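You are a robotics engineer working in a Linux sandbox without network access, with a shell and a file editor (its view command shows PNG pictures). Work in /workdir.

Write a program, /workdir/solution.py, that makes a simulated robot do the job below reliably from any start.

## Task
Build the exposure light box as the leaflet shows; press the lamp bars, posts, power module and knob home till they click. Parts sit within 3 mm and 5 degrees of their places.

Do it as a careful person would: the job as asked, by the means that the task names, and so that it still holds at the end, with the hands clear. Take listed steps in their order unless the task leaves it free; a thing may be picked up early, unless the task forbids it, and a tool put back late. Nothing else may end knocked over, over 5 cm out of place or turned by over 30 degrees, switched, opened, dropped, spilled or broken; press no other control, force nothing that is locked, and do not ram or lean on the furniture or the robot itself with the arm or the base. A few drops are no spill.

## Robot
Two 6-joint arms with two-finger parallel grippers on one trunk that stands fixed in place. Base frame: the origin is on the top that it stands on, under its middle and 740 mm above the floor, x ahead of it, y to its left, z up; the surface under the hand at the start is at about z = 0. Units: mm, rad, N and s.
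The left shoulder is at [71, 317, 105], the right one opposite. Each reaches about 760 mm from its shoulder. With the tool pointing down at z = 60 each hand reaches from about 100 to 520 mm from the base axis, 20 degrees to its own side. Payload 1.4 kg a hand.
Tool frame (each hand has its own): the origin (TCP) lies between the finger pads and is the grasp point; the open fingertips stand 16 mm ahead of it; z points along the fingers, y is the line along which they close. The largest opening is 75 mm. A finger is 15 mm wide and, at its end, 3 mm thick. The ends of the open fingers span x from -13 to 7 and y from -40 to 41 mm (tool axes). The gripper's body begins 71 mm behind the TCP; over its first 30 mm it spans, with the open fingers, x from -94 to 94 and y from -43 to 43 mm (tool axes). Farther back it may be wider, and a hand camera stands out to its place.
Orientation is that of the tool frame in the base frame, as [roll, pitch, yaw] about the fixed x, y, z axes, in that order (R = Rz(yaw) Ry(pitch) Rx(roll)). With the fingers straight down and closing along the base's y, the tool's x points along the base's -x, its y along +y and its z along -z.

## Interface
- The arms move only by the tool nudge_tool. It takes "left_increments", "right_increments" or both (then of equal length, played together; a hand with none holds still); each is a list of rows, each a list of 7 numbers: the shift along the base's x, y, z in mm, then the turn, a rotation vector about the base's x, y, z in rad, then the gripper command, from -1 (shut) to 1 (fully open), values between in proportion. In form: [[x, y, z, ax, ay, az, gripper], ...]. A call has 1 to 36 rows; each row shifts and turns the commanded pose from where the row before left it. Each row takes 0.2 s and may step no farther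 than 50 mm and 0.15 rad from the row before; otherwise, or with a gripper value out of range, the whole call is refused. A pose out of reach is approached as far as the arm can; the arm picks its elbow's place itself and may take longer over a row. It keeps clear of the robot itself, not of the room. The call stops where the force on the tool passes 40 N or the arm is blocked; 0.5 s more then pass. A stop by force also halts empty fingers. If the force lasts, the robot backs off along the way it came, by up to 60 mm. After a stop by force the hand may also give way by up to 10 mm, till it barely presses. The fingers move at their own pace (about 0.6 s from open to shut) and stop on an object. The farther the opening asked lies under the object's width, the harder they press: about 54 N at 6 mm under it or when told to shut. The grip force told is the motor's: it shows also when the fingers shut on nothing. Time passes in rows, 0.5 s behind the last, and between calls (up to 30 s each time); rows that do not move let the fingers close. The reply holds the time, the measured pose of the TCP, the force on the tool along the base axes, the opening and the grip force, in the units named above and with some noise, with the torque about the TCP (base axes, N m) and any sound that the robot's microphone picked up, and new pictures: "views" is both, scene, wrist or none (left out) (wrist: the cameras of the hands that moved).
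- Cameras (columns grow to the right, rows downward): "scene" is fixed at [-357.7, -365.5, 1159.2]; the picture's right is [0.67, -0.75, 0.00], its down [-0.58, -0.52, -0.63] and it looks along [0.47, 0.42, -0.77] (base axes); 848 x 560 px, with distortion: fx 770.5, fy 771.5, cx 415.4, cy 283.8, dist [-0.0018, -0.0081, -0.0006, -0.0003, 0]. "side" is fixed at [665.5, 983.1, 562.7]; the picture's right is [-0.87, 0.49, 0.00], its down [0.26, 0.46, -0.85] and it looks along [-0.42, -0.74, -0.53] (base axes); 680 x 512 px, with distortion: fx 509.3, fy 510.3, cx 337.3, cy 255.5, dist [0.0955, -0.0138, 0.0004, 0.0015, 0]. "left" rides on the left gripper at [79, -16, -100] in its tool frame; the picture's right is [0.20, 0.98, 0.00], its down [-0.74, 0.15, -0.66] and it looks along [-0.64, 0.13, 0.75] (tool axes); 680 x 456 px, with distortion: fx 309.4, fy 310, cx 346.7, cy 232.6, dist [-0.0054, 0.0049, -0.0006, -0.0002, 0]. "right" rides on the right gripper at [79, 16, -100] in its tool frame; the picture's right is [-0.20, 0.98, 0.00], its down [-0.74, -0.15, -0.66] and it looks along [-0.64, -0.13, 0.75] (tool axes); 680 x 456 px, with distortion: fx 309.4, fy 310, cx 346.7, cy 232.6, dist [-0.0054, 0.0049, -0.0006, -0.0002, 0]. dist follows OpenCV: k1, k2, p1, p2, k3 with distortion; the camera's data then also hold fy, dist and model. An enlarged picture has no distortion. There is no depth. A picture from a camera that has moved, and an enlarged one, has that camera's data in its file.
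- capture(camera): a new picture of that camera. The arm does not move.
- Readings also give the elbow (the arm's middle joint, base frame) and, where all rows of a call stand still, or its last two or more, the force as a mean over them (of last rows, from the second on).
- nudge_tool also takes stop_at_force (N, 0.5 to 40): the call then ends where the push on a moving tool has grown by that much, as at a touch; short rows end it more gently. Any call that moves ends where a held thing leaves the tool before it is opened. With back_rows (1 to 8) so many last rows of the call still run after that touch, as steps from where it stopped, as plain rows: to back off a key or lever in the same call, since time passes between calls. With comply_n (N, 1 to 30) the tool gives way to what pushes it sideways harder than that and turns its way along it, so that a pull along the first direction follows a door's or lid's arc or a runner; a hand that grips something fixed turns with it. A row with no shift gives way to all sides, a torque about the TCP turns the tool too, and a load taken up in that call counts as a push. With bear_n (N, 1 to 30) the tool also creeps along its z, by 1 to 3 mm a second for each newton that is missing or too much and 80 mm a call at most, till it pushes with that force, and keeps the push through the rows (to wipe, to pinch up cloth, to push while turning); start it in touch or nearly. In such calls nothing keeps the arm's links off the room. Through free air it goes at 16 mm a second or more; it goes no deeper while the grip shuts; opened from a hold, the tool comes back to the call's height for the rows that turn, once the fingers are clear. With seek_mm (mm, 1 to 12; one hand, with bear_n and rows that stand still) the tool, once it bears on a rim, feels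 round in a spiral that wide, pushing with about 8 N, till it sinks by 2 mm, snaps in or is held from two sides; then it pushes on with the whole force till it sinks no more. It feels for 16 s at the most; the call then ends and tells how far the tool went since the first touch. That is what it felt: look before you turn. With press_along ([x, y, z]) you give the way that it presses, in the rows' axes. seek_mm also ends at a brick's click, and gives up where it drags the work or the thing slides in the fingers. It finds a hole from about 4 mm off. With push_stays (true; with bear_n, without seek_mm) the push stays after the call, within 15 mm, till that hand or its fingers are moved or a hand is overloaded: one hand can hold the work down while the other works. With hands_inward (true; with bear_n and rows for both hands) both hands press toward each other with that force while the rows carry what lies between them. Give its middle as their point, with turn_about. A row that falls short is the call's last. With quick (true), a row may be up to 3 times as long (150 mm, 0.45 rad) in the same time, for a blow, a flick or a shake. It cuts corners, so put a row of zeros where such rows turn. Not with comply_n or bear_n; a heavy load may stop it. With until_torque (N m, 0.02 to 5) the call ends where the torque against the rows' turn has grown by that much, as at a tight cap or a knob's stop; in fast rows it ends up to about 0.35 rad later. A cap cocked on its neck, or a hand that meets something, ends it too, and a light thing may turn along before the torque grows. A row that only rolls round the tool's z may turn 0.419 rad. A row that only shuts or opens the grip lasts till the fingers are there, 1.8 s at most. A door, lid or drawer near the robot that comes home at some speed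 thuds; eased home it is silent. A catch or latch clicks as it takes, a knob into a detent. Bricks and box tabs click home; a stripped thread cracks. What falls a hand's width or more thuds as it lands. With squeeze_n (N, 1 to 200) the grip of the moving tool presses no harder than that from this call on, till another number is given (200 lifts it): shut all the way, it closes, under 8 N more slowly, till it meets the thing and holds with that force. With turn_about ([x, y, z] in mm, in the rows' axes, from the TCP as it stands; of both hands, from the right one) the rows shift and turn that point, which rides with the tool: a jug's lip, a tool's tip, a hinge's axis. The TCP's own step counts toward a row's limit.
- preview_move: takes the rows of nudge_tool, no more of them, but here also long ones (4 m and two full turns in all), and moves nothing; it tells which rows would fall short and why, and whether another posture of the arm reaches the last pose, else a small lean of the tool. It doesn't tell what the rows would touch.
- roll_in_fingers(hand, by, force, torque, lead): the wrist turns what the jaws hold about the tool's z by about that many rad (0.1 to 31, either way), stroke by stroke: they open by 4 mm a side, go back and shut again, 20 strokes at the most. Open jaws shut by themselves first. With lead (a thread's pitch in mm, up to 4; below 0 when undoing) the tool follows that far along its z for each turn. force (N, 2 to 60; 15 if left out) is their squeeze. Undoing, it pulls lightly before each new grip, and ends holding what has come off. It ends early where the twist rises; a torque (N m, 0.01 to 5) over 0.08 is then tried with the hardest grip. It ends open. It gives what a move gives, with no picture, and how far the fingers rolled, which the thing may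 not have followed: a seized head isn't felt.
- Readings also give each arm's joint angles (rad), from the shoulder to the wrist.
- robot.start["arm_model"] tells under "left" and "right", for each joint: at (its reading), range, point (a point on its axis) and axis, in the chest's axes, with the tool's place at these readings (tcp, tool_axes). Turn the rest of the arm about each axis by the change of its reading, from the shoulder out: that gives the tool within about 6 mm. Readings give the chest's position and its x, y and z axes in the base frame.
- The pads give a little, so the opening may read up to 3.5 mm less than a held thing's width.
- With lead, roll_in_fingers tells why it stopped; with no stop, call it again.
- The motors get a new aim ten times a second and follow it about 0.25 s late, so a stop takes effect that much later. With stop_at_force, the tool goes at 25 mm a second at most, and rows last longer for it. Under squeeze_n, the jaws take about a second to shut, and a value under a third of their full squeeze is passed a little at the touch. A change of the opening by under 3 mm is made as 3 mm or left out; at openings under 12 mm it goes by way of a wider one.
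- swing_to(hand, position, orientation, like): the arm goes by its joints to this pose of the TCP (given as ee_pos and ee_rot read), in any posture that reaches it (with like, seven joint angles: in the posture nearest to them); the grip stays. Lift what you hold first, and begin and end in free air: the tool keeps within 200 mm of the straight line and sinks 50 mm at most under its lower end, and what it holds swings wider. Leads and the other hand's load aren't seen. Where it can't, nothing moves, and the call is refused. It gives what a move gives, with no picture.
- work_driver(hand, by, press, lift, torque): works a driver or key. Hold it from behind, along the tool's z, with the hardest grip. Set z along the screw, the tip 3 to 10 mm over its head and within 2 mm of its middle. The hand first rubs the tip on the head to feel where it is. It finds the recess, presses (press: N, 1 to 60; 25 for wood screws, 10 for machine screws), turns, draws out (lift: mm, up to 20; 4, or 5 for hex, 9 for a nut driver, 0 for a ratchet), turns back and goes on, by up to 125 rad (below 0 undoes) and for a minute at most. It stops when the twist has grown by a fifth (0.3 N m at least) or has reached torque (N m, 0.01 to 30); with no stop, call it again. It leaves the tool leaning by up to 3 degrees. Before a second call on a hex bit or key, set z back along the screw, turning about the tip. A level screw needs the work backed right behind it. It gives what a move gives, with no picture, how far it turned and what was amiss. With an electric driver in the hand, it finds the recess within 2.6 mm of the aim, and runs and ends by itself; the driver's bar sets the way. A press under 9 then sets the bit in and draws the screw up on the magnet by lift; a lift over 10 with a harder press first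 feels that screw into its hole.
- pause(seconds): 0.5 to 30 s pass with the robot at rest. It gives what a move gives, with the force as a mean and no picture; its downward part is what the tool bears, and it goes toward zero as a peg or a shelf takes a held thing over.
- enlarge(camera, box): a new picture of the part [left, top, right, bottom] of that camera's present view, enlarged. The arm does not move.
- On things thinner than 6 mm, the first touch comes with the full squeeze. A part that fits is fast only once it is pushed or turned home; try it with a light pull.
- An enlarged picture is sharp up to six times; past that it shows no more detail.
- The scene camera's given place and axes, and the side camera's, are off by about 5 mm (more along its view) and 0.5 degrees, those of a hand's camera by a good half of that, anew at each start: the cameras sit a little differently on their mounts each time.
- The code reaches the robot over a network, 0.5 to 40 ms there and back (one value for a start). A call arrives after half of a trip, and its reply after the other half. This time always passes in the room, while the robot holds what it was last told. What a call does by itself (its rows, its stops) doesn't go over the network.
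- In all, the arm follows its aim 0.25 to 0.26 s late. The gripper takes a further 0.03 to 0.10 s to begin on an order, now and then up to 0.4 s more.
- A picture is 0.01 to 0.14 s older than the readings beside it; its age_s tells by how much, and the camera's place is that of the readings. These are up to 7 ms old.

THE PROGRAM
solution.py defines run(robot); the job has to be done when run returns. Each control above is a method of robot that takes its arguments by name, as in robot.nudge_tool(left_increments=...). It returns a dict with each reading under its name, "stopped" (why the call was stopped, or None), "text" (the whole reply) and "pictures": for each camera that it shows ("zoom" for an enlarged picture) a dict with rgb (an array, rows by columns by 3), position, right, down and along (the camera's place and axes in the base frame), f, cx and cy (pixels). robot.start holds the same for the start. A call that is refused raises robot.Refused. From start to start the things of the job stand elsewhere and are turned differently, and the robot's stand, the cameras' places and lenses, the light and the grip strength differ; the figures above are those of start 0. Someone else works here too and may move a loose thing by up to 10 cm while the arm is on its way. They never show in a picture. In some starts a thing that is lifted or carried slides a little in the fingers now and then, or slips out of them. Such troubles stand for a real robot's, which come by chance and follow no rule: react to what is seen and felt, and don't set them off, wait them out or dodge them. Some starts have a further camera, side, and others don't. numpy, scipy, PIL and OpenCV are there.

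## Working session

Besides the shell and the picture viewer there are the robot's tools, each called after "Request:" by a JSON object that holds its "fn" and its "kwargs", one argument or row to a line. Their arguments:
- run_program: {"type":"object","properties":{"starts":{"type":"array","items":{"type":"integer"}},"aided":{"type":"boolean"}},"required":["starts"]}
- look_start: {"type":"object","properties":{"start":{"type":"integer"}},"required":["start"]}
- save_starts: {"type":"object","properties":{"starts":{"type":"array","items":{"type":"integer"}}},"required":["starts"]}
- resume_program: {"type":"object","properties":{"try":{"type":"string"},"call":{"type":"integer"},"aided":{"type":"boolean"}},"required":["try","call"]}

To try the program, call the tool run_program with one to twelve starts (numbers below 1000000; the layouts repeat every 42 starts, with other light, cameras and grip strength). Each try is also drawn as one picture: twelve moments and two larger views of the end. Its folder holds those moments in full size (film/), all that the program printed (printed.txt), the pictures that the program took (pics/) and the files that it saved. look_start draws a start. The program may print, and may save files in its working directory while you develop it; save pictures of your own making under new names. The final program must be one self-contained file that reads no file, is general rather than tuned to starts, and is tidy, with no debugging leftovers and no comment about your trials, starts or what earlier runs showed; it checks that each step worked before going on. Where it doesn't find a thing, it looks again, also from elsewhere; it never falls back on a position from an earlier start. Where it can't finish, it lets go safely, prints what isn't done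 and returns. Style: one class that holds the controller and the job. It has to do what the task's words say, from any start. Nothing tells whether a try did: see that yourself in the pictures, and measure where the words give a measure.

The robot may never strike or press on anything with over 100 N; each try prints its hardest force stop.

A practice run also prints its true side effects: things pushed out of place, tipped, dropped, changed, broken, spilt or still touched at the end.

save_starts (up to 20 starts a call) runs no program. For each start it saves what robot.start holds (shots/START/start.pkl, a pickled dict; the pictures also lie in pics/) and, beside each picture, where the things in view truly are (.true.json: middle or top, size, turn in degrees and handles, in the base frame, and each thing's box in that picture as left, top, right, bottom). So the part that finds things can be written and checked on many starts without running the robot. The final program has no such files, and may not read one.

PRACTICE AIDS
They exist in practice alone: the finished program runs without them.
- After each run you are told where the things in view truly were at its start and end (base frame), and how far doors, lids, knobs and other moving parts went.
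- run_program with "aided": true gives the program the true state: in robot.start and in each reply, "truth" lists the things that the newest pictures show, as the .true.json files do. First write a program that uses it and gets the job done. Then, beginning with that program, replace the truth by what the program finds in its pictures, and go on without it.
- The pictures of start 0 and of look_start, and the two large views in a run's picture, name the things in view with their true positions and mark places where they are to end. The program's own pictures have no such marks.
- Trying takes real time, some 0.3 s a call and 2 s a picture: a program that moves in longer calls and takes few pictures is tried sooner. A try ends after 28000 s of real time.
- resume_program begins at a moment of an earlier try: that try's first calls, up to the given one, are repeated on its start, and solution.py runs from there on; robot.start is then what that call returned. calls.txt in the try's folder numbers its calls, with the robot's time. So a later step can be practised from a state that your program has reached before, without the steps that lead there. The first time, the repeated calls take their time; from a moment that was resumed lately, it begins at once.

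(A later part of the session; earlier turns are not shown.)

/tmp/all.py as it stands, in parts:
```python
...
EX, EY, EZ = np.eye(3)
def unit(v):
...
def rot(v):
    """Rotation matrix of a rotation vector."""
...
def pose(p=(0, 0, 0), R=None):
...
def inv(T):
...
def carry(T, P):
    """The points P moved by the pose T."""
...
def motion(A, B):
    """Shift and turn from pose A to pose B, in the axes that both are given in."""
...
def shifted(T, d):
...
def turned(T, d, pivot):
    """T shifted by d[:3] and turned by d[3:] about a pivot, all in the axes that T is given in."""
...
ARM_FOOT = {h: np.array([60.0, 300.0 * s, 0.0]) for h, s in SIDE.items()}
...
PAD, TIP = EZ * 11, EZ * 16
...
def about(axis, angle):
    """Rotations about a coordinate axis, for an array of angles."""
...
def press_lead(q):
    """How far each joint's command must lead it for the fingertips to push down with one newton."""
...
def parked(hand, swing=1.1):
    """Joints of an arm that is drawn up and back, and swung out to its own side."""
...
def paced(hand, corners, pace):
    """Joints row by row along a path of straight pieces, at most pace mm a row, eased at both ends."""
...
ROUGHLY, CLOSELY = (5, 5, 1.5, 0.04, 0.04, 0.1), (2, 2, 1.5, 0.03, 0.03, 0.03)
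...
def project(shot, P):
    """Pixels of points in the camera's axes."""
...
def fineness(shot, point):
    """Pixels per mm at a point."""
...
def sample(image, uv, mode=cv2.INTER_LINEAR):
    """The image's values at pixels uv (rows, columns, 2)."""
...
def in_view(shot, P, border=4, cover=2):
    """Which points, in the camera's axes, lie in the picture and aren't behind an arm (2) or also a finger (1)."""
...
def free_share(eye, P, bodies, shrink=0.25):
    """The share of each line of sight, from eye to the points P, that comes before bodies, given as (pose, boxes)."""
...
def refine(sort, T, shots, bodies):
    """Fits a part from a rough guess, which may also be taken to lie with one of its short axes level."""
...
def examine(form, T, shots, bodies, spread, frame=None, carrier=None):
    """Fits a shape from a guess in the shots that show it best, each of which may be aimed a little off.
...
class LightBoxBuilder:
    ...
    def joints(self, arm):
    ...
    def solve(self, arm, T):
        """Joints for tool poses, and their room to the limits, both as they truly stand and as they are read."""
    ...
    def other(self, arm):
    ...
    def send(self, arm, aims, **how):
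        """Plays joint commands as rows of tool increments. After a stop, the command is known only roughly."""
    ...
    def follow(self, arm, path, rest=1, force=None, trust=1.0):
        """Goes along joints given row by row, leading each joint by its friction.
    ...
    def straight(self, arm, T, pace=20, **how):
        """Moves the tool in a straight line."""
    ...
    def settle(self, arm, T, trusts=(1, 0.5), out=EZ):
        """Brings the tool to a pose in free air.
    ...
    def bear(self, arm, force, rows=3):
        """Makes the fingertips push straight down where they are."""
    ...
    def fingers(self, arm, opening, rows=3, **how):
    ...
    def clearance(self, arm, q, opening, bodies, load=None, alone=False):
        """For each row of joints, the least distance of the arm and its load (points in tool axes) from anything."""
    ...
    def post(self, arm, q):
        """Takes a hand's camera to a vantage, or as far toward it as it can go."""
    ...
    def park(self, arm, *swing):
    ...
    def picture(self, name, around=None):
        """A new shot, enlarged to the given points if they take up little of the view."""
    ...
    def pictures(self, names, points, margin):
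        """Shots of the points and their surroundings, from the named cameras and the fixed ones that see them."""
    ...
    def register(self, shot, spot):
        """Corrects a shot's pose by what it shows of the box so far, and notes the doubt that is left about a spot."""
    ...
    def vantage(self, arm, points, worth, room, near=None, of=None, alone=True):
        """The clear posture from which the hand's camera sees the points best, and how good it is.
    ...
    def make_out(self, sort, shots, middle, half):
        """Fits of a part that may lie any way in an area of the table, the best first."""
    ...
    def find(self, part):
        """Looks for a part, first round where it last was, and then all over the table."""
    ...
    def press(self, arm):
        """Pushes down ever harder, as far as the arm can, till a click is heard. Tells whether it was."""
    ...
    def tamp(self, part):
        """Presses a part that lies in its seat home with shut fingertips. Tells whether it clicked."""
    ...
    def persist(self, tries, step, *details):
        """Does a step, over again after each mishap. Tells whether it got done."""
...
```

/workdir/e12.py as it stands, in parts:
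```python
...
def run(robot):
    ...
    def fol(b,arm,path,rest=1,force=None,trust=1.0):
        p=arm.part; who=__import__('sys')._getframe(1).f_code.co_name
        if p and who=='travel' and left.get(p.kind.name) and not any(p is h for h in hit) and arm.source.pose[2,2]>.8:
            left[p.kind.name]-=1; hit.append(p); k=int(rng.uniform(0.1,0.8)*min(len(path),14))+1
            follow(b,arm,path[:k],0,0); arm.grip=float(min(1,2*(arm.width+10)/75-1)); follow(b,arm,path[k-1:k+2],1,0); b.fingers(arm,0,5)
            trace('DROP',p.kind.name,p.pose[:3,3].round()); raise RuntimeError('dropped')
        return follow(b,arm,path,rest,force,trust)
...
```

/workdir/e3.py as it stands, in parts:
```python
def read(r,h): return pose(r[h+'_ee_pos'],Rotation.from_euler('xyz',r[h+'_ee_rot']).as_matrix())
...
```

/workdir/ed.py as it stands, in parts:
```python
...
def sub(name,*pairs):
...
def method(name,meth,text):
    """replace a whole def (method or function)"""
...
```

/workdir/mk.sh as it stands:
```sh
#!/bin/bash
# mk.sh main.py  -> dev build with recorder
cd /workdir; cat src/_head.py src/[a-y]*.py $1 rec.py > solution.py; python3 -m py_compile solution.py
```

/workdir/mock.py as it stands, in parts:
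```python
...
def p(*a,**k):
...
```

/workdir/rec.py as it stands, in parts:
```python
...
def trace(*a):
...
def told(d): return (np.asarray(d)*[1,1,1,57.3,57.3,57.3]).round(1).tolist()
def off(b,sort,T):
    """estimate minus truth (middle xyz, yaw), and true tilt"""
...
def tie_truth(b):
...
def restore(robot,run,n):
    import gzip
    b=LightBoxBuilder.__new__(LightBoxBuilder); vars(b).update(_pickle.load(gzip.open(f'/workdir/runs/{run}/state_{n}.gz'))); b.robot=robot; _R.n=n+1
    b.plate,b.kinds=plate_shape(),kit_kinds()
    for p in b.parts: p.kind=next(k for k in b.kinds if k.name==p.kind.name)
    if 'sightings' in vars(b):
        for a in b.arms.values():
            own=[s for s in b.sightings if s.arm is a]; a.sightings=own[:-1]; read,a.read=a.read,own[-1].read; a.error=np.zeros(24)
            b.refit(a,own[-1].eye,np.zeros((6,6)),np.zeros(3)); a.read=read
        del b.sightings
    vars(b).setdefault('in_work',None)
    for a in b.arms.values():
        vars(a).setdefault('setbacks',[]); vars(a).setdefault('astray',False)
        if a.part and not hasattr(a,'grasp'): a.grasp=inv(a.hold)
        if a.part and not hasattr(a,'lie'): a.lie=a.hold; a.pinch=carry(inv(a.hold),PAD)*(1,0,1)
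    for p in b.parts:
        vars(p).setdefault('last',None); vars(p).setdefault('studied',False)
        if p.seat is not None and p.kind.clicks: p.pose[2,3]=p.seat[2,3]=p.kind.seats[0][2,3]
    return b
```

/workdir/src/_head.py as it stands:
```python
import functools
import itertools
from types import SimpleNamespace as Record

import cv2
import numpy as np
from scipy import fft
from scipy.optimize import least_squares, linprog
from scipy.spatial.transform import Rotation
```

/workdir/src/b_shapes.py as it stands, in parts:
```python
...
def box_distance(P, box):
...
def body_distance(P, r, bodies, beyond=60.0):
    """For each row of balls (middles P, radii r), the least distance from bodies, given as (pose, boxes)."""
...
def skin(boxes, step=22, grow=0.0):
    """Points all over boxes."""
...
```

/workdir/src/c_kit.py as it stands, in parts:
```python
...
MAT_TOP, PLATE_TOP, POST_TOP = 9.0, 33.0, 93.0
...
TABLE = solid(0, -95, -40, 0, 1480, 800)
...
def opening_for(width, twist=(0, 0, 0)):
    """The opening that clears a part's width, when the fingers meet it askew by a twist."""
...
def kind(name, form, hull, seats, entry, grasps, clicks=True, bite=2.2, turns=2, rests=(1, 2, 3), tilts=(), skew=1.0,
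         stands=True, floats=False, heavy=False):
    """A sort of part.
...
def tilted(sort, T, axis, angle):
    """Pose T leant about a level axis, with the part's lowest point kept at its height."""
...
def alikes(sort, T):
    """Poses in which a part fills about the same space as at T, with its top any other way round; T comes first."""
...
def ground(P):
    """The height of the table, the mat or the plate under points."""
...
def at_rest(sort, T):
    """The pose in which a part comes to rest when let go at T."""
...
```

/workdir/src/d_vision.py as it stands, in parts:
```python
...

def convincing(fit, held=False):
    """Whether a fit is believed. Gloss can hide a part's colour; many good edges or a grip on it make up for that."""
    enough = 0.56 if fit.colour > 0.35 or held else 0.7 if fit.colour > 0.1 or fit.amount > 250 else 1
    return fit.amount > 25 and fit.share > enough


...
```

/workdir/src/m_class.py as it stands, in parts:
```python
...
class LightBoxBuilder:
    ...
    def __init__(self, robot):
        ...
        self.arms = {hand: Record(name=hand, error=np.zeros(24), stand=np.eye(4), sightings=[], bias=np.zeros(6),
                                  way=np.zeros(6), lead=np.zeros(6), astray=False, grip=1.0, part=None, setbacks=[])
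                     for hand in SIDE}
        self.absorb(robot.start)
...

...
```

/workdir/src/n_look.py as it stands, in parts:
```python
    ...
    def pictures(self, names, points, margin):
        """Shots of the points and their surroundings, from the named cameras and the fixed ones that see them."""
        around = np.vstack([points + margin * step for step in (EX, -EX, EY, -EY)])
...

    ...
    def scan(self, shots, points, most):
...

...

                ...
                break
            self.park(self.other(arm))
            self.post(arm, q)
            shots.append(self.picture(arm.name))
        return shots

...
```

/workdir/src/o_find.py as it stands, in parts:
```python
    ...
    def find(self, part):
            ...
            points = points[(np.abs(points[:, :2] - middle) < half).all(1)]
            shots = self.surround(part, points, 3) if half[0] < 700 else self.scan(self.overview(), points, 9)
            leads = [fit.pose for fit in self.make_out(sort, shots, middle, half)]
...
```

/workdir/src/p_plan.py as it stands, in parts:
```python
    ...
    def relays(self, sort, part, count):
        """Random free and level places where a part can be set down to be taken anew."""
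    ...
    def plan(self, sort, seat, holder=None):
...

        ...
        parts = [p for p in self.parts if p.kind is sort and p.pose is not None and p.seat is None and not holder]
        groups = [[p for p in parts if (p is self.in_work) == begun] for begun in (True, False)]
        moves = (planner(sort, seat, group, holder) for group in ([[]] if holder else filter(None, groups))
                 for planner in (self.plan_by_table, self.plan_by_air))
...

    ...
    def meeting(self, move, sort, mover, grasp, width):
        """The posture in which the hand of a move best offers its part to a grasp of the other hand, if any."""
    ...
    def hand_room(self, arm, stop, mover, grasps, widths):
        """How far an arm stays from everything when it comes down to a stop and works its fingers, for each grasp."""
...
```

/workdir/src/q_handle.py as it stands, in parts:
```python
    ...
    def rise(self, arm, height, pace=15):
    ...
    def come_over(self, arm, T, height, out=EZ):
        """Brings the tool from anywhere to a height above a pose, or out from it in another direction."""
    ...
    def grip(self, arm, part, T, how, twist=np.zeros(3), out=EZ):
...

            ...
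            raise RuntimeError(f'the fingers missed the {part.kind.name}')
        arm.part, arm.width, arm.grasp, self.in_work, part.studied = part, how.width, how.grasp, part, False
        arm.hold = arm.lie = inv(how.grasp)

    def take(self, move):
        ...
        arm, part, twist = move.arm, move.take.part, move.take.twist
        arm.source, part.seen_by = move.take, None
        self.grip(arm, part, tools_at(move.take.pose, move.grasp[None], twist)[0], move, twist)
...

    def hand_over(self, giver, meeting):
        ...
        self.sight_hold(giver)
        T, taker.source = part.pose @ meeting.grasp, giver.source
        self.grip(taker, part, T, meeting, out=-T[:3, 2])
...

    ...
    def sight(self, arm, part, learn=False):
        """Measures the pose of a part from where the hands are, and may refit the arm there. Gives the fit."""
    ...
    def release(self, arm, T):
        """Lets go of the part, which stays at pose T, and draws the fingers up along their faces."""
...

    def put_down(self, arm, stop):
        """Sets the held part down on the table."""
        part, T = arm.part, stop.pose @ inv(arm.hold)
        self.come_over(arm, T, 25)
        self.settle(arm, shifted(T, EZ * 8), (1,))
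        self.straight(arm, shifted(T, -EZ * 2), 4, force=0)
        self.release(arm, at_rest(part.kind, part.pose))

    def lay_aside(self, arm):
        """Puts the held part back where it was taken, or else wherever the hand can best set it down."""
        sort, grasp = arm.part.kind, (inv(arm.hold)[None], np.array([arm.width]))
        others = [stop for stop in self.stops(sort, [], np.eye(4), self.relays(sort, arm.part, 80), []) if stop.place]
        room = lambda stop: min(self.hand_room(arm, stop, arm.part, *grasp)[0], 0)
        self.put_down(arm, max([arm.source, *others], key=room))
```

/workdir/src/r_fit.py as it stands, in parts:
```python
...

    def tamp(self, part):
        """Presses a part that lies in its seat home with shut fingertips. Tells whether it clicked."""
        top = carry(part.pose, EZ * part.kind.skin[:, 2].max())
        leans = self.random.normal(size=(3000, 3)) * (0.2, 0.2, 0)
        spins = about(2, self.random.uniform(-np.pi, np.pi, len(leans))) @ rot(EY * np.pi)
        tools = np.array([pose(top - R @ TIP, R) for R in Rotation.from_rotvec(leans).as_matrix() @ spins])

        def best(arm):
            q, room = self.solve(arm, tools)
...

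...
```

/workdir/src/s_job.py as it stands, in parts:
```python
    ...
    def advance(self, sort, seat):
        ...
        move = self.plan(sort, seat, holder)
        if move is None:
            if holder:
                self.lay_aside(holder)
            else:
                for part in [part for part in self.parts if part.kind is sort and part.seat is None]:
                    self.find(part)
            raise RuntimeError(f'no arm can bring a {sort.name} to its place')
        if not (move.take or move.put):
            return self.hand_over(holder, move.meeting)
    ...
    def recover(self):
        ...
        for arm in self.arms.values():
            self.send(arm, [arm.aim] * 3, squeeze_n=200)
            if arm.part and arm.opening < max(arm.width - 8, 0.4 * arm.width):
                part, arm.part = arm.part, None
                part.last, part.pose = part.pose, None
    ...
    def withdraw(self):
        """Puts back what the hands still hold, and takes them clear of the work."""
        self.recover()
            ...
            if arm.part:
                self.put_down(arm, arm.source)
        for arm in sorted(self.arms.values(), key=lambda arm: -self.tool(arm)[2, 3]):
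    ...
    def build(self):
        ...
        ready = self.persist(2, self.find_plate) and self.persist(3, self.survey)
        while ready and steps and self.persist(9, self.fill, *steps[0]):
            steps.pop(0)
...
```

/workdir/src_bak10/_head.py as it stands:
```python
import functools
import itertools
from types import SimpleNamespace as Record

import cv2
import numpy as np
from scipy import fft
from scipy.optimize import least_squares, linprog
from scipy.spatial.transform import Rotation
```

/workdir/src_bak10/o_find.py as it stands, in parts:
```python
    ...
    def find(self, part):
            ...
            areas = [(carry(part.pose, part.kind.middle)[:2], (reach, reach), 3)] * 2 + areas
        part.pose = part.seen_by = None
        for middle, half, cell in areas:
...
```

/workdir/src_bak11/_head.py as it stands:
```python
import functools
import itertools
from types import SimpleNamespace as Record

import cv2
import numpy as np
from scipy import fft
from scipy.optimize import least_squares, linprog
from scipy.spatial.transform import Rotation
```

```bash
cd /workdir && python3 - <<'E'
from ed import *
method('n_','surround','''    def view(self, part, points, appeal):
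        """A shot of points round a part, by the hand that sees them well along the most appealing line of sight."""
        def worth(q, seen, sight):
            far = np.linalg.norm(sight.mean(1), axis=1)
            return seen.mean(1) ** 3 * appeal(unit(sight.mean(1))) / np.maximum(far, 220)

        (q, _), arm = max(((self.vantage(arm, points, worth, 40, of=part), arm) for arm in self.arms.values()),
                          key=lambda option: option[0][1])
        self.post(self.other(arm), parked(self.other(arm).name))
        self.post(arm, q)
        return self.register(self.picture(arm.name, points), points.mean(0))

    def surround(self, part, points):
        """Shots of points round a part from the fixed cameras, and from the hands from three sides."""
        for arm in sorted(self.arms.values(), key=lambda arm: -self.tool(arm)[2, 3]):
            arm.grip = -0.7
            self.post(arm, parked(arm.name))
        shots, lines = self.pictures([], points, 0), [-EZ]
        apart = lambda line: np.linalg.norm(line[:, None] - lines, axis=2).min(1) + 0.1
        for _ in range(3):
            shots.append(self.view(part, points, lambda line: apart(line) * np.clip(-line[:, 2], 0, 0.7) ** 2))
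            lines.append(unit(points.mean(0) - shots[-1].pose[:3, 3]))
        return shots
''')
sub('n_',"        self.post(self.other(arm), parked(self.other(arm).name))\n        self.post(arm, q)\n        return","        self.park(self.other(arm))\n        self.post(arm, q)\n        return")
sub('d_','def convincing(','''def bevel_shade(shot, C):
    """How much a wall, at pose C in the camera's axes, changes colour where the bevel at its foot should begin."""
    side = np.sign(inv(C)[1, 3])
    P = carry(C, [[(x, side * y, z) for x in np.linspace(-30, 30, 240)] for y, z in ((1.55, 1.3), (2, 2.9), (2, 4.5))])
    bevel, face, further = np.float32(sample(shot.image, project(shot, P)))
    return np.linalg.norm(((bevel - 2 * face + further).clip(-15, 15).T * in_view(shot, P, cover=1).all(0)).mean(1))


def convincing(''')
method('o_','study','''    def way_up(self, part, T):
        """Of the poses in which a fallen part fills the space that it does at T, the one that close looks bear out.

        A wall is told by the bevel at its foot, other parts by looking at each side that may be their top.
        """
        sort, options, bodies = part.kind, alikes(part.kind, T), self.bodies()
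        facing = lambda boxes, side: self.view(part, carry(T, skin(boxes, 70, 12)), lambda line: np.exp(-8 * line @ side))
        if sort.stands:
            shots = [facing(sort.hull, unit(option[:3, 2] + EZ)) for option in options if abs(option[2, 2]) < 0.8]
            trace('way up', [round(refine(sort, option, shots, bodies).evidence) for option in options], [unit(s.pose[:3, 3] - T[:3, 3]) @ T[:3, :3] for s in shots])
            return max((refine(sort, option, shots, bodies) for option in options), key=credit).pose
        shot = facing([np.r_[sort.middle, 25, 0, 27]], T[:3, 1] * np.sign(T[2, 1]))
        seen = examine(sort.form, T, [shot], bodies, CLOSELY).seen.get(shot.name, inv(shot.pose) @ T)
        trace('way up', [bevel_shade(shot, seen @ inv(T) @ option) for option in options], unit(shot.pose[:3, 3] - carry(T, sort.middle)) @ T[:3, :3], fineness(shot, T[:3, 3]))
        return max(options, key=lambda option: np.log(bevel_shade(shot, seen @ inv(T) @ option) + 0.3) + 3 * option[2, 2])

    def study(self, part, T):
        """Looks from all sides at what seems to be a part at pose T, and gives the part its pose if it is."""
        sort, middle = part.kind, carry(T, part.kind.middle)
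        shots = self.surround(part, carry(T, skin(sort.hull[:4], 70, 22)))
        for best in self.make_out(sort, shots, middle[:2], [40 + 0.5 * np.ptp(sort.skin)] * 2)[:1]:
            fits = [refine(sort, guess, shots, self.bodies()) for guess in alikes(sort, best.pose)]
            fit = max([best, *fits], key=credit)
            if convincing(fit) and fit.pose[2, 2] < 0.8 and len(sort.rests) > 1:
                fit = refine(sort, self.way_up(part, fit.pose), shots, self.bodies())
            trace('study', [round(f.evidence) for f in fits], fit.share, fit.colour, fit.views, fit.pose[2, :3], 'true', off(self, sort, fit.pose))
            if convincing(fit):
                part.pose, part.studied = fit.pose, True
''')
sub('o_','self.surround(part, points, 3)','self.surround(part, points)')
sub('p_','''        groups = [[p for p in parts if (p is self.in_work) == begun] for begun in (True, False)]
''','''        begun, fresh = ([p for p in parts if (p is self.in_work) == taken] for taken in (True, False))
        in_the_way = any(ground(carry(p.pose, sort.skin)).max() == PLATE_TOP for p in begun)
        groups = [[]] if holder else filter(None, (begun, fresh * (not in_the_way)))
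''','for group in ([[]] if holder else filter(None, groups))','for group in groups')
sub('q_','arm.source, part.seen_by = move.take, None','part.seen_by = None',
 'T, taker.source = part.pose @ meeting.grasp, giver.source','T = part.pose @ meeting.grasp',
 '''        arm.part, arm.width, arm.grasp, self.in_work, part.studied = part, how.width, how.grasp, part, False
''','''        arm.part, arm.width, arm.grasp, arm.mishaps = part, how.width, how.grasp, 0
        self.in_work, part.studied = part, False
''')
method('q_','haul','''    def slide(self, arm, part, force, spin, badness):
        """Slides a part along with the hand that bears on it, to the pose of least badness. Gives that pose."""
        tool, bodies = self.tool(arm), self.bodies(part)[2:]
        hold, outline = inv(tool) @ part.pose, skin(part.kind.hull, 12)
        path = lambda d: np.array([turned(tool, d * share, carry(tool, PAD)) for share in np.linspace(0, 1, 10)])

        def cost(d):
            (q, room), poses = self.solve(arm, path(d)), path(d) @ hold
            P = np.array([carry(T, outline) for T in poses])
            clear = self.clearance(arm, q, arm.opening, bodies), body_distance(P, 0, bodies, 5.0)
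            if (room[1:].min() < 0.015 or np.diff(ground(P).max(1)).max() > 0
                    or any(c.min() < min(c[0], 5) - 0.5 for c in clear)):
                return np.inf
            return badness(poses[-1]) + abs(d[5]) + np.linalg.norm(d) / 500

        best = np.inf, np.zeros(6)
        for scale in np.geomspace(1.3, 0.2, 400):
            d = best[1] + scale * self.random.normal(size=6) * (50, 50, 0, 0, 0, spin)
            best = min(best, (cost(d), d), key=lambda option: option[0])
        trace('slide', told(best[1]), best[0])
        self.follow(arm, paced(arm.name, self.solve(arm, path(best[1]))[0], 5), force=force)
        return at_rest(part.kind, self.tool(arm) @ hold)

    def haul(self, arm):
        """Slides a part that is too heavy for the grip on it to where it can be taken better, and lets go."""
        sort, bodies = arm.part.kind, self.bodies(arm.part)[2:]
        grasps = (sort.turns[:, None] @ sort.grasps).reshape(-1, 4, 4)

        def badness(T):
            q, room = self.solve(arm, T @ grasps)
            room = np.minimum(room, self.solve(arm, shifted(T, EZ * 25) @ grasps)[1]) - 0.05
            costs = np.tile(sort.costs, len(sort.turns)) + 0.15 / (room.clip(0) + 0.1) - 20 * room.clip(None, 0)
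            few = np.argsort(costs)[:12]
            clear = self.clearance(arm, q[few], opening_for(arm.width), bodies, alone=True)
            return (costs[few] + 3 / clear.clip(0.5)).min()

        self.release(arm, self.slide(arm, arm.part, 0.5, 0.25, badness))

    def touch(self, part, spot):
        """Sets shut fingertips lightly on a spot of a part, with the arm that can best push there. Gives the arm."""
        leans = self.random.normal(size=(3000, 3)) * (0.2, 0.2, 0) * self.random.choice((1, 1, 2.5), (3000, 1))
        spins = about(2, self.random.uniform(-np.pi, np.pi, len(leans))) @ rot(EY * np.pi)
        tools = np.array([pose(spot - R @ TIP, R) for R in Rotation.from_rotvec(leans).as_matrix() @ spins])

        def best(arm):
            q, room = self.solve(arm, tools)
            cost = 0.15 / (room.clip(-0.09) + 0.1) + 4 * (leans ** 2).sum(1) + 100 * np.abs(press_lead(q)).max(1)
            few = np.argsort(cost)[:150]
            cost = cost[few] + 3 / self.clearance(arm, q[few], 0, self.bodies(part)[2:], alone=True).clip(0.01)
            return cost.min(), arm, tools[few[cost.argmin()]]

        cost, arm, T = min(map(best, self.arms.values()), key=lambda option: option[0])
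        if cost > 15:
            raise RuntimeError(f'no fingertip gets at the {part.kind.name}')
        self.fingers(arm, 0, 4)
        self.come_over(arm, T, 25)
        self.settle(arm, shifted(T, EZ * 8))
        self.straight(arm, shifted(T, -EZ * 3), 3, force=0)
        trace('touch', arm.name, cost, told(motion(T, self.tool(arm))), np.degrees(np.arccos(-T[2, 2])))
        return arm

    def rake(self, part):
        """Drags a part that can't be gripped where it lies out into the open, with the fingertips on its top."""
        sort, bodies, middle = part.kind, self.bodies(part)[2:], carry(part.pose, part.kind.middle)
        feet = carry(self.stand, list(ARM_FOOT.values()))

        def badness(T):
            P = carry(T, skin(sort.hull, 12)) * (1, 1, 0)
            far = np.abs(np.linalg.norm(feet - P.mean(0), axis=1) - 380).min()
            free = body_distance((P + np.outer(ground(P) + 12, EZ))[None], 0, bodies, 40.0)[0]
            return max(far, 120) / 30 - free / 10 + max(box_distance(P, np.multiply(TABLE, (1, 1, 0, 1, 1, 9))).max(), -40)

        arm = self.touch(part, middle + EZ * 200 * (1 - free_share(middle + EZ * 200, [middle], [(part.pose, sort.hull)])))
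        self.bear(arm, 3)
        self.in_work, part.studied, part.seen_by = part, False, None
        part.pose = self.slide(arm, part, 3, 0, badness)
        self.bear(arm, 0)
        self.rise(arm, 50, 8)
''')
method('q_','put_down','''    def put_down(self, arm, stop):
        """Sets the held part down on the table."""
        part, T = arm.part, stop.pose @ inv(arm.hold)
        self.come_over(arm, T, 25)
        self.settle(arm, shifted(T, EZ * 8), (1,))
        self.straight(arm, shifted(T, -EZ * 2), 4, force=0)
        self.release(arm, at_rest(part.kind, part.pose))
''')
method('q_','lay_aside','''    def lay_aside(self, arm):
        """Sets the held part down on a free spot, leant as little as the grip on it allows."""
        part, grasp = arm.part, inv(arm.hold)
        spots = sorted(self.relays(part.kind, part, 150), key=lambda T: -T[2, 2])
        for lean, T in itertools.product((0, 0.3, 0.6, 1), spots):
            T = tilted(part.kind, T, unit(np.cross(EZ, (T @ grasp)[:3, 2])), lean)
            stop = Record(place=1, pose=T, seat=T, part=None, twist=np.zeros(3))
            if self.hand_room(arm, stop, part, grasp[None], np.array([arm.width]))[0] > 0.5:
                trace('lay aside', lean, T[:3, 3], T[2, :3])
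                return self.put_down(arm, stop)
        raise RuntimeError(f'there is no place to set the {part.kind.name} down')
''')
method('r_','tamp','''    def tamp(self, part):
        """Presses a part that lies in its seat home with shut fingertips. Tells whether it clicked."""
        arm = self.touch(part, carry(part.pose, EZ * part.kind.skin[:, 2].max()))
        clicked = self.press(arm)
        self.bear(arm, 0)
        self.rise(arm, 30, 8)
        return clicked
''')
sub('s_','''        if move is None:
            if holder:
                self.lay_aside(holder)
            else:
                for part in [part for part in self.parts if part.kind is sort and part.seat is None]:
                    self.find(part)
            raise RuntimeError(f'no arm can bring a {sort.name} to its place')
''','''        if holder and (move is None or holder.mishaps > (2 if sort.stands else 4)):
            return self.lay_aside(holder)
        if move is None:
            loose = [part for part in self.parts if part.kind is sort and part.seat is None]
            part = min(loose, key=lambda part: (part is not self.in_work, part.studied))
            (self.rake if part.studied else self.find)(part)
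            raise RuntimeError(f'no arm could take a {sort.name} as it lay')
''','''            self.send(arm, [arm.aim] * 3, squeeze_n=200)
''','''            self.send(arm, [arm.aim] * 3, squeeze_n=200)
            arm.mishaps += 1
''','self.put_down(arm, arm.source)','self.lay_aside(arm)','Puts back what','Sets down what','self.persist(9,','self.persist(12,')
sub('m_',"astray=False, grip=1.0, part=None, setbacks=[])","astray=False, grip=1.0, part=None,\n                                  mishaps=0, setbacks=[])")
sub('rec.py',"vars(a).setdefault('astray',False)","vars(a).setdefault('astray',False); vars(a).setdefault('mishaps',0)")
s=open('e12.py').read()
s=s.replace(" and arm.source.pose[2,2]>.8"," and p.pose[2,2]>.8")
open('e12.py','w').write(s)
E
grep -n "source" src/*.py mock.py; cat mock.py; tail -5 src/p_plan.py; head -4 src/q_handle.py
```

```text
# kinematic dry run of the job flow (no physics, no vision): python3 mock.py START
import sys,lib
from lib import *
s=int(sys.argv[1]); b=ideal(s); lines=[]
lib.trace=lambda *a: lines.append(a); lib.told=lambda d:d; lib.off=lambda *a:''; lib.checkpoint=lambda b:0
class M:
    Refused=ValueError
    def __init__(m): m.T={h:tool_pose(h,parked(h)) for h in SIDE}; m.o={h:11. for h in SIDE}; m.t=0; m.n=0; m.w=0
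    def nudge_tool(m,**k):
        r=dict(stopped=None,text='',heard='snap'); m.n+=1
        for h in SIDE:
            for row in k.get(h+'_increments',[]):
                m.T[h]=turned(m.T[h],np.array(row[:6]),m.T[h][:3,3]); m.o[h]=(row[6]+1)*37.5 if row[6]>-1 else m.w-1; m.t+=.2
            q=solve_arm(h,m.T[h])[0]; g=-SIDE[h]
            r.update({h+'_ee_pos':m.T[h][:3,3],h+'_ee_rot':Rotation.from_matrix(m.T[h][:3,:3]).as_euler('xyz'),h+'_ft_force':[0,0,0],h+'_ft_torque':[0,0,0],h+'_opening':m.o[h],h+'_finger_force':50,
                      h+'_joint angles':[g*q[0],q[1],0,q[2]+np.pi/2,q[3],-g*q[4]+np.pi/2,g*q[5]]})
        m.t+=.5; return r
b.robot=m=M(); b.absorb(m.nudge_tool())
for a in b.arms.values(): a.aim=a.goal=a.read
plan=b.plan
def p(*a,**k):
    r=plan(*a,**k); m.w=(r.width if r.take or r.put else r.meeting.width) if r else m.w; return r
for p_ in b.parts: p_.studied=True
b.bear=lambda *a,**k:0
b.find_plate=b.survey=lambda:0; b.plan=p; b.pictures=lambda *a,**k:[]
lib.examine=lambda form,T,*a,**k:Record(pose=T,share=1,colour=1,amount=500,doubt=np.zeros(6),views=[],seen={},evidence=100+100*any(T is p.pose for p in b.parts))
import time; t=time.time()
for k in b.kinds[:int(os.environ.get('FROM',0))]:
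    for p_,seat in zip([p_ for p_ in b.parts if p_.kind is k],k.seats): p_.pose=p_.seat=seat
_t=trace
lib.trace=lambda *a: (lines.append(a), a[0] in sys.argv[2:] and _t(round(time.time()-t),*a))
try: b.build()
except BaseException:
    for l in lines[-4:]: print(*l)
    raise
print(s,'ok',m.n,'calls',round(m.t),'s; cpu',round(time.time()-t),sum(l[0]=='travel:' for l in lines),'detours')
            clear = self.clearance(arm, q, opening_for(width, stop.twist), bodies, alone=True)
            if stop.part and T is stop.pose:
                clear = np.minimum(clear, body_distance(hand_at(self.tool(arm, q), width), HAND[:, 3], bodies[2:]))
            least[some] = np.minimum(least[some], np.where(room > 0.025, clear, 60 if T is above else -99))
        return least

    # ------------------------------------------------------------ taking and putting

    def eased(self, arm, T):
```

```bash
cd /workdir && cat > e12.py <<'E'


DROPS={'lamp bar':1,'power module':.4,'timer knob':.4,'corner post':.5,'long wall':1,'short wall':1,'glass top':1,'pressure lid':1}
def run(robot):
    """practice only: lets parts fall on purpose, to exercise the recovery"""
    B=LightBoxBuilder; b=B(robot); rng=np.random.default_rng(int(abs(robot.start['left_ee_pos'][0]*10+robot.start['pictures']['scene']['f']*100)))
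    left={k:int(v+rng.random()) for k,v in DROPS.items()}; follow=B.follow; st=Record(todo=None)
    def fol(b,arm,path,rest=1,force=None,trust=1.0):
        p=arm.part; who=__import__('sys')._getframe(2).f_code.co_name
        if p and who in('rise','come_over','hand_over') and force is None and left.get(p.kind.name):
            if st.todo is None: st.todo=rng.choice([20,40,42,80,130,180,250])
            P=b.tool(arm,np.vstack([b.joints(arm),path]))[:,:3,3]; run_=np.cumsum(np.linalg.norm(np.diff(P,axis=0),axis=1))
            if who!='rise': st.todo=min(st.todo,run_[-1]*.85)
            if run_[-1]>=st.todo:
                left[p.kind.name]-=1; k=int((run_>=st.todo).argmax())+1; st.todo=None
                follow(b,arm,path[:k],0,0); arm.grip=float(min(1,2*(arm.width+(12 if not p.kind.heavy else 25))/75-1)); follow(b,arm,path[k-1:k+2],2,0); b.fingers(arm,0,5)
                trace('DROP',p.kind.name,p.pose[:3,3].round(),arm.opening); raise RuntimeError('dropped')
            st.todo-=run_[-1]
        return follow(b,arm,path,rest,force,trust)
    B.follow=fol
    b.persist(2,b.find_plate); b.persist(3,b.survey); tie_truth(b)
    for sort,seat in [(sort, seat) for sort in b.kinds for seat in sort.seats]:
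        if not b.persist(7,b.fill,sort,seat):
            trace('GIVE UP',sort.name); print('gave up',sort.name); b.persist(2,b.withdraw)
            gone=next((p for p in b.parts if p.kind is sort and p.seat is None and (p.pose is None or p is b.in_work)),None)
            b.parts=[p for p in b.parts if p is not gone]
        for arm in b.arms.values(): arm.setbacks.clear()
    b.persist(2,b.withdraw)
E
(python3 mock.py 28 "plan air" MISHAP slide | cut -c1-300 &  python3 mock.py 11 "plan air" MISHAP slide touch| cut -c1-300; wait); python3 t56.py "[(1,1),(1,2),(2,1),(2,2)]" 21 | cut -c1-150
```

```text
67 slide [ 15.52 -49.97   0.     0.     0.    -0.04] 5.44
93 slide [ 4.65 13.59  0.    0.    0.   -0.21] 4.09
The light box is built.
11 ok 461 calls 826 s; cpu 97 6 detours
43 plan air lamp bar 9.71 right [([0.0 5.0 8.0] [0 -1.0 0.0]) ([-44.0 0 13.0] [0.0 0 -1.0])] [0 0 0] [ 1.26 -0.13  0.52  0.6  -0.19 -1.76]
69 plan air lamp bar 9.83 right [([0.0 5.0 8.0] [0.2 -1.0 0.0]) ([-44.0 0 13.0] [0.0 0 -1.0])] [0 0 0] [ 1.16 -0.29  1.03 -0.16  0.19 -1.78]
77 plan air lamp bar 7.48 right [([0.0 5.0 8.0] [0.2 -1.0 0.0]) ([-44.0 0 13.0] [0.0 0 -1.0])] None [ 1.23 -0.26  0.85  0.15  0.04 -1.78]
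The light box is built.
28 ok 451 calls 804 s; cpu 109 6 detours
21 power module 1 [  49. -285.   14.]
    plan air power module 9.69 right [([26.0 7.0 12.0] [-0.3 -0.9 0.0]) ([-12.0 0 14.0] [0.0 0 -1.0])] [0 0 0] [ 1.11 -0.09  0.68  0.33 -0.26 -1.7 ]
    plan air power module 6.58 right [([26.0 7.0 12.0] [-0.3 -0.9 -0.0]) ([-12.0 0 17.0] [0.0 0 -1.0])] None [ 0.98 -0.42  0.76  0.7  -0.21 -1.75]
    plan power module 0.57 [(left [-55.0 -120.0 33.0] 0 4.8 0.0)]
   time 19
21 power module 2 [ 207. -189.   33.]
    plan air power module 13.43 right [([26.0 0 8.0] [0.8 0 0.6]) ([-12.0 0 17.0] [0.2 0 -1.0])] [0 0 0] [ 0.23  0.33  0.79 -0.97  0.83  1.76]
    plan air power module 7.04 right [([26.0 0 8.0] [0.8 0 0.6]) ([-12.0 0 17.0] [0.0 0 -1.0])] None [ 0.38  0.44  0.42 -0.89  0.93  1.58]
    plan power module 0.56 [(left [-55.0 -120.0 33.0] 0 4.8 0.0)]
   time 26
21 timer knob 1 [-325. -285.   14.]
    plan timer knob 2.07 [(left [-325.0 -285.0 14.0] 50 6.9 [0 0 0]) (left [70.0 -120.0 46.0] 40 3.9 0.0)]
    plan timer knob 0.71 [(left [70.0 -120.0 46.0] 40 3.9 0.0)]
   time 1
21 timer knob 2 [-167. -189.   29.]
    plan air timer knob 11.39 right [([0.0 0 9.0] [0.2 -0.7 0.6]) ([0.0 0 12.0] [0.2 0 -1.0])] [0 0 0] [ 0.39 -0.16  0.96  0.47  1.16  1.77]
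    plan air timer knob 6.65 right [([0.0 0 9.0] [0.2 -0.7 0.6]) ([0.0 0 12.0] [0.2 0 -1.0])] None [0.38 0.38 0.14 1.01 0.88 1.7 ]
    plan timer knob 0.47 [(left [70.0 -120.0 46.0] 10 6.5 0.0)]
   time 17
```

```bash
cd /workdir
./mk.sh e12.py; rm -rf runs/02[1-4]_*/pics runs/02[1-4]_*/film
```

```text
(no output)
```

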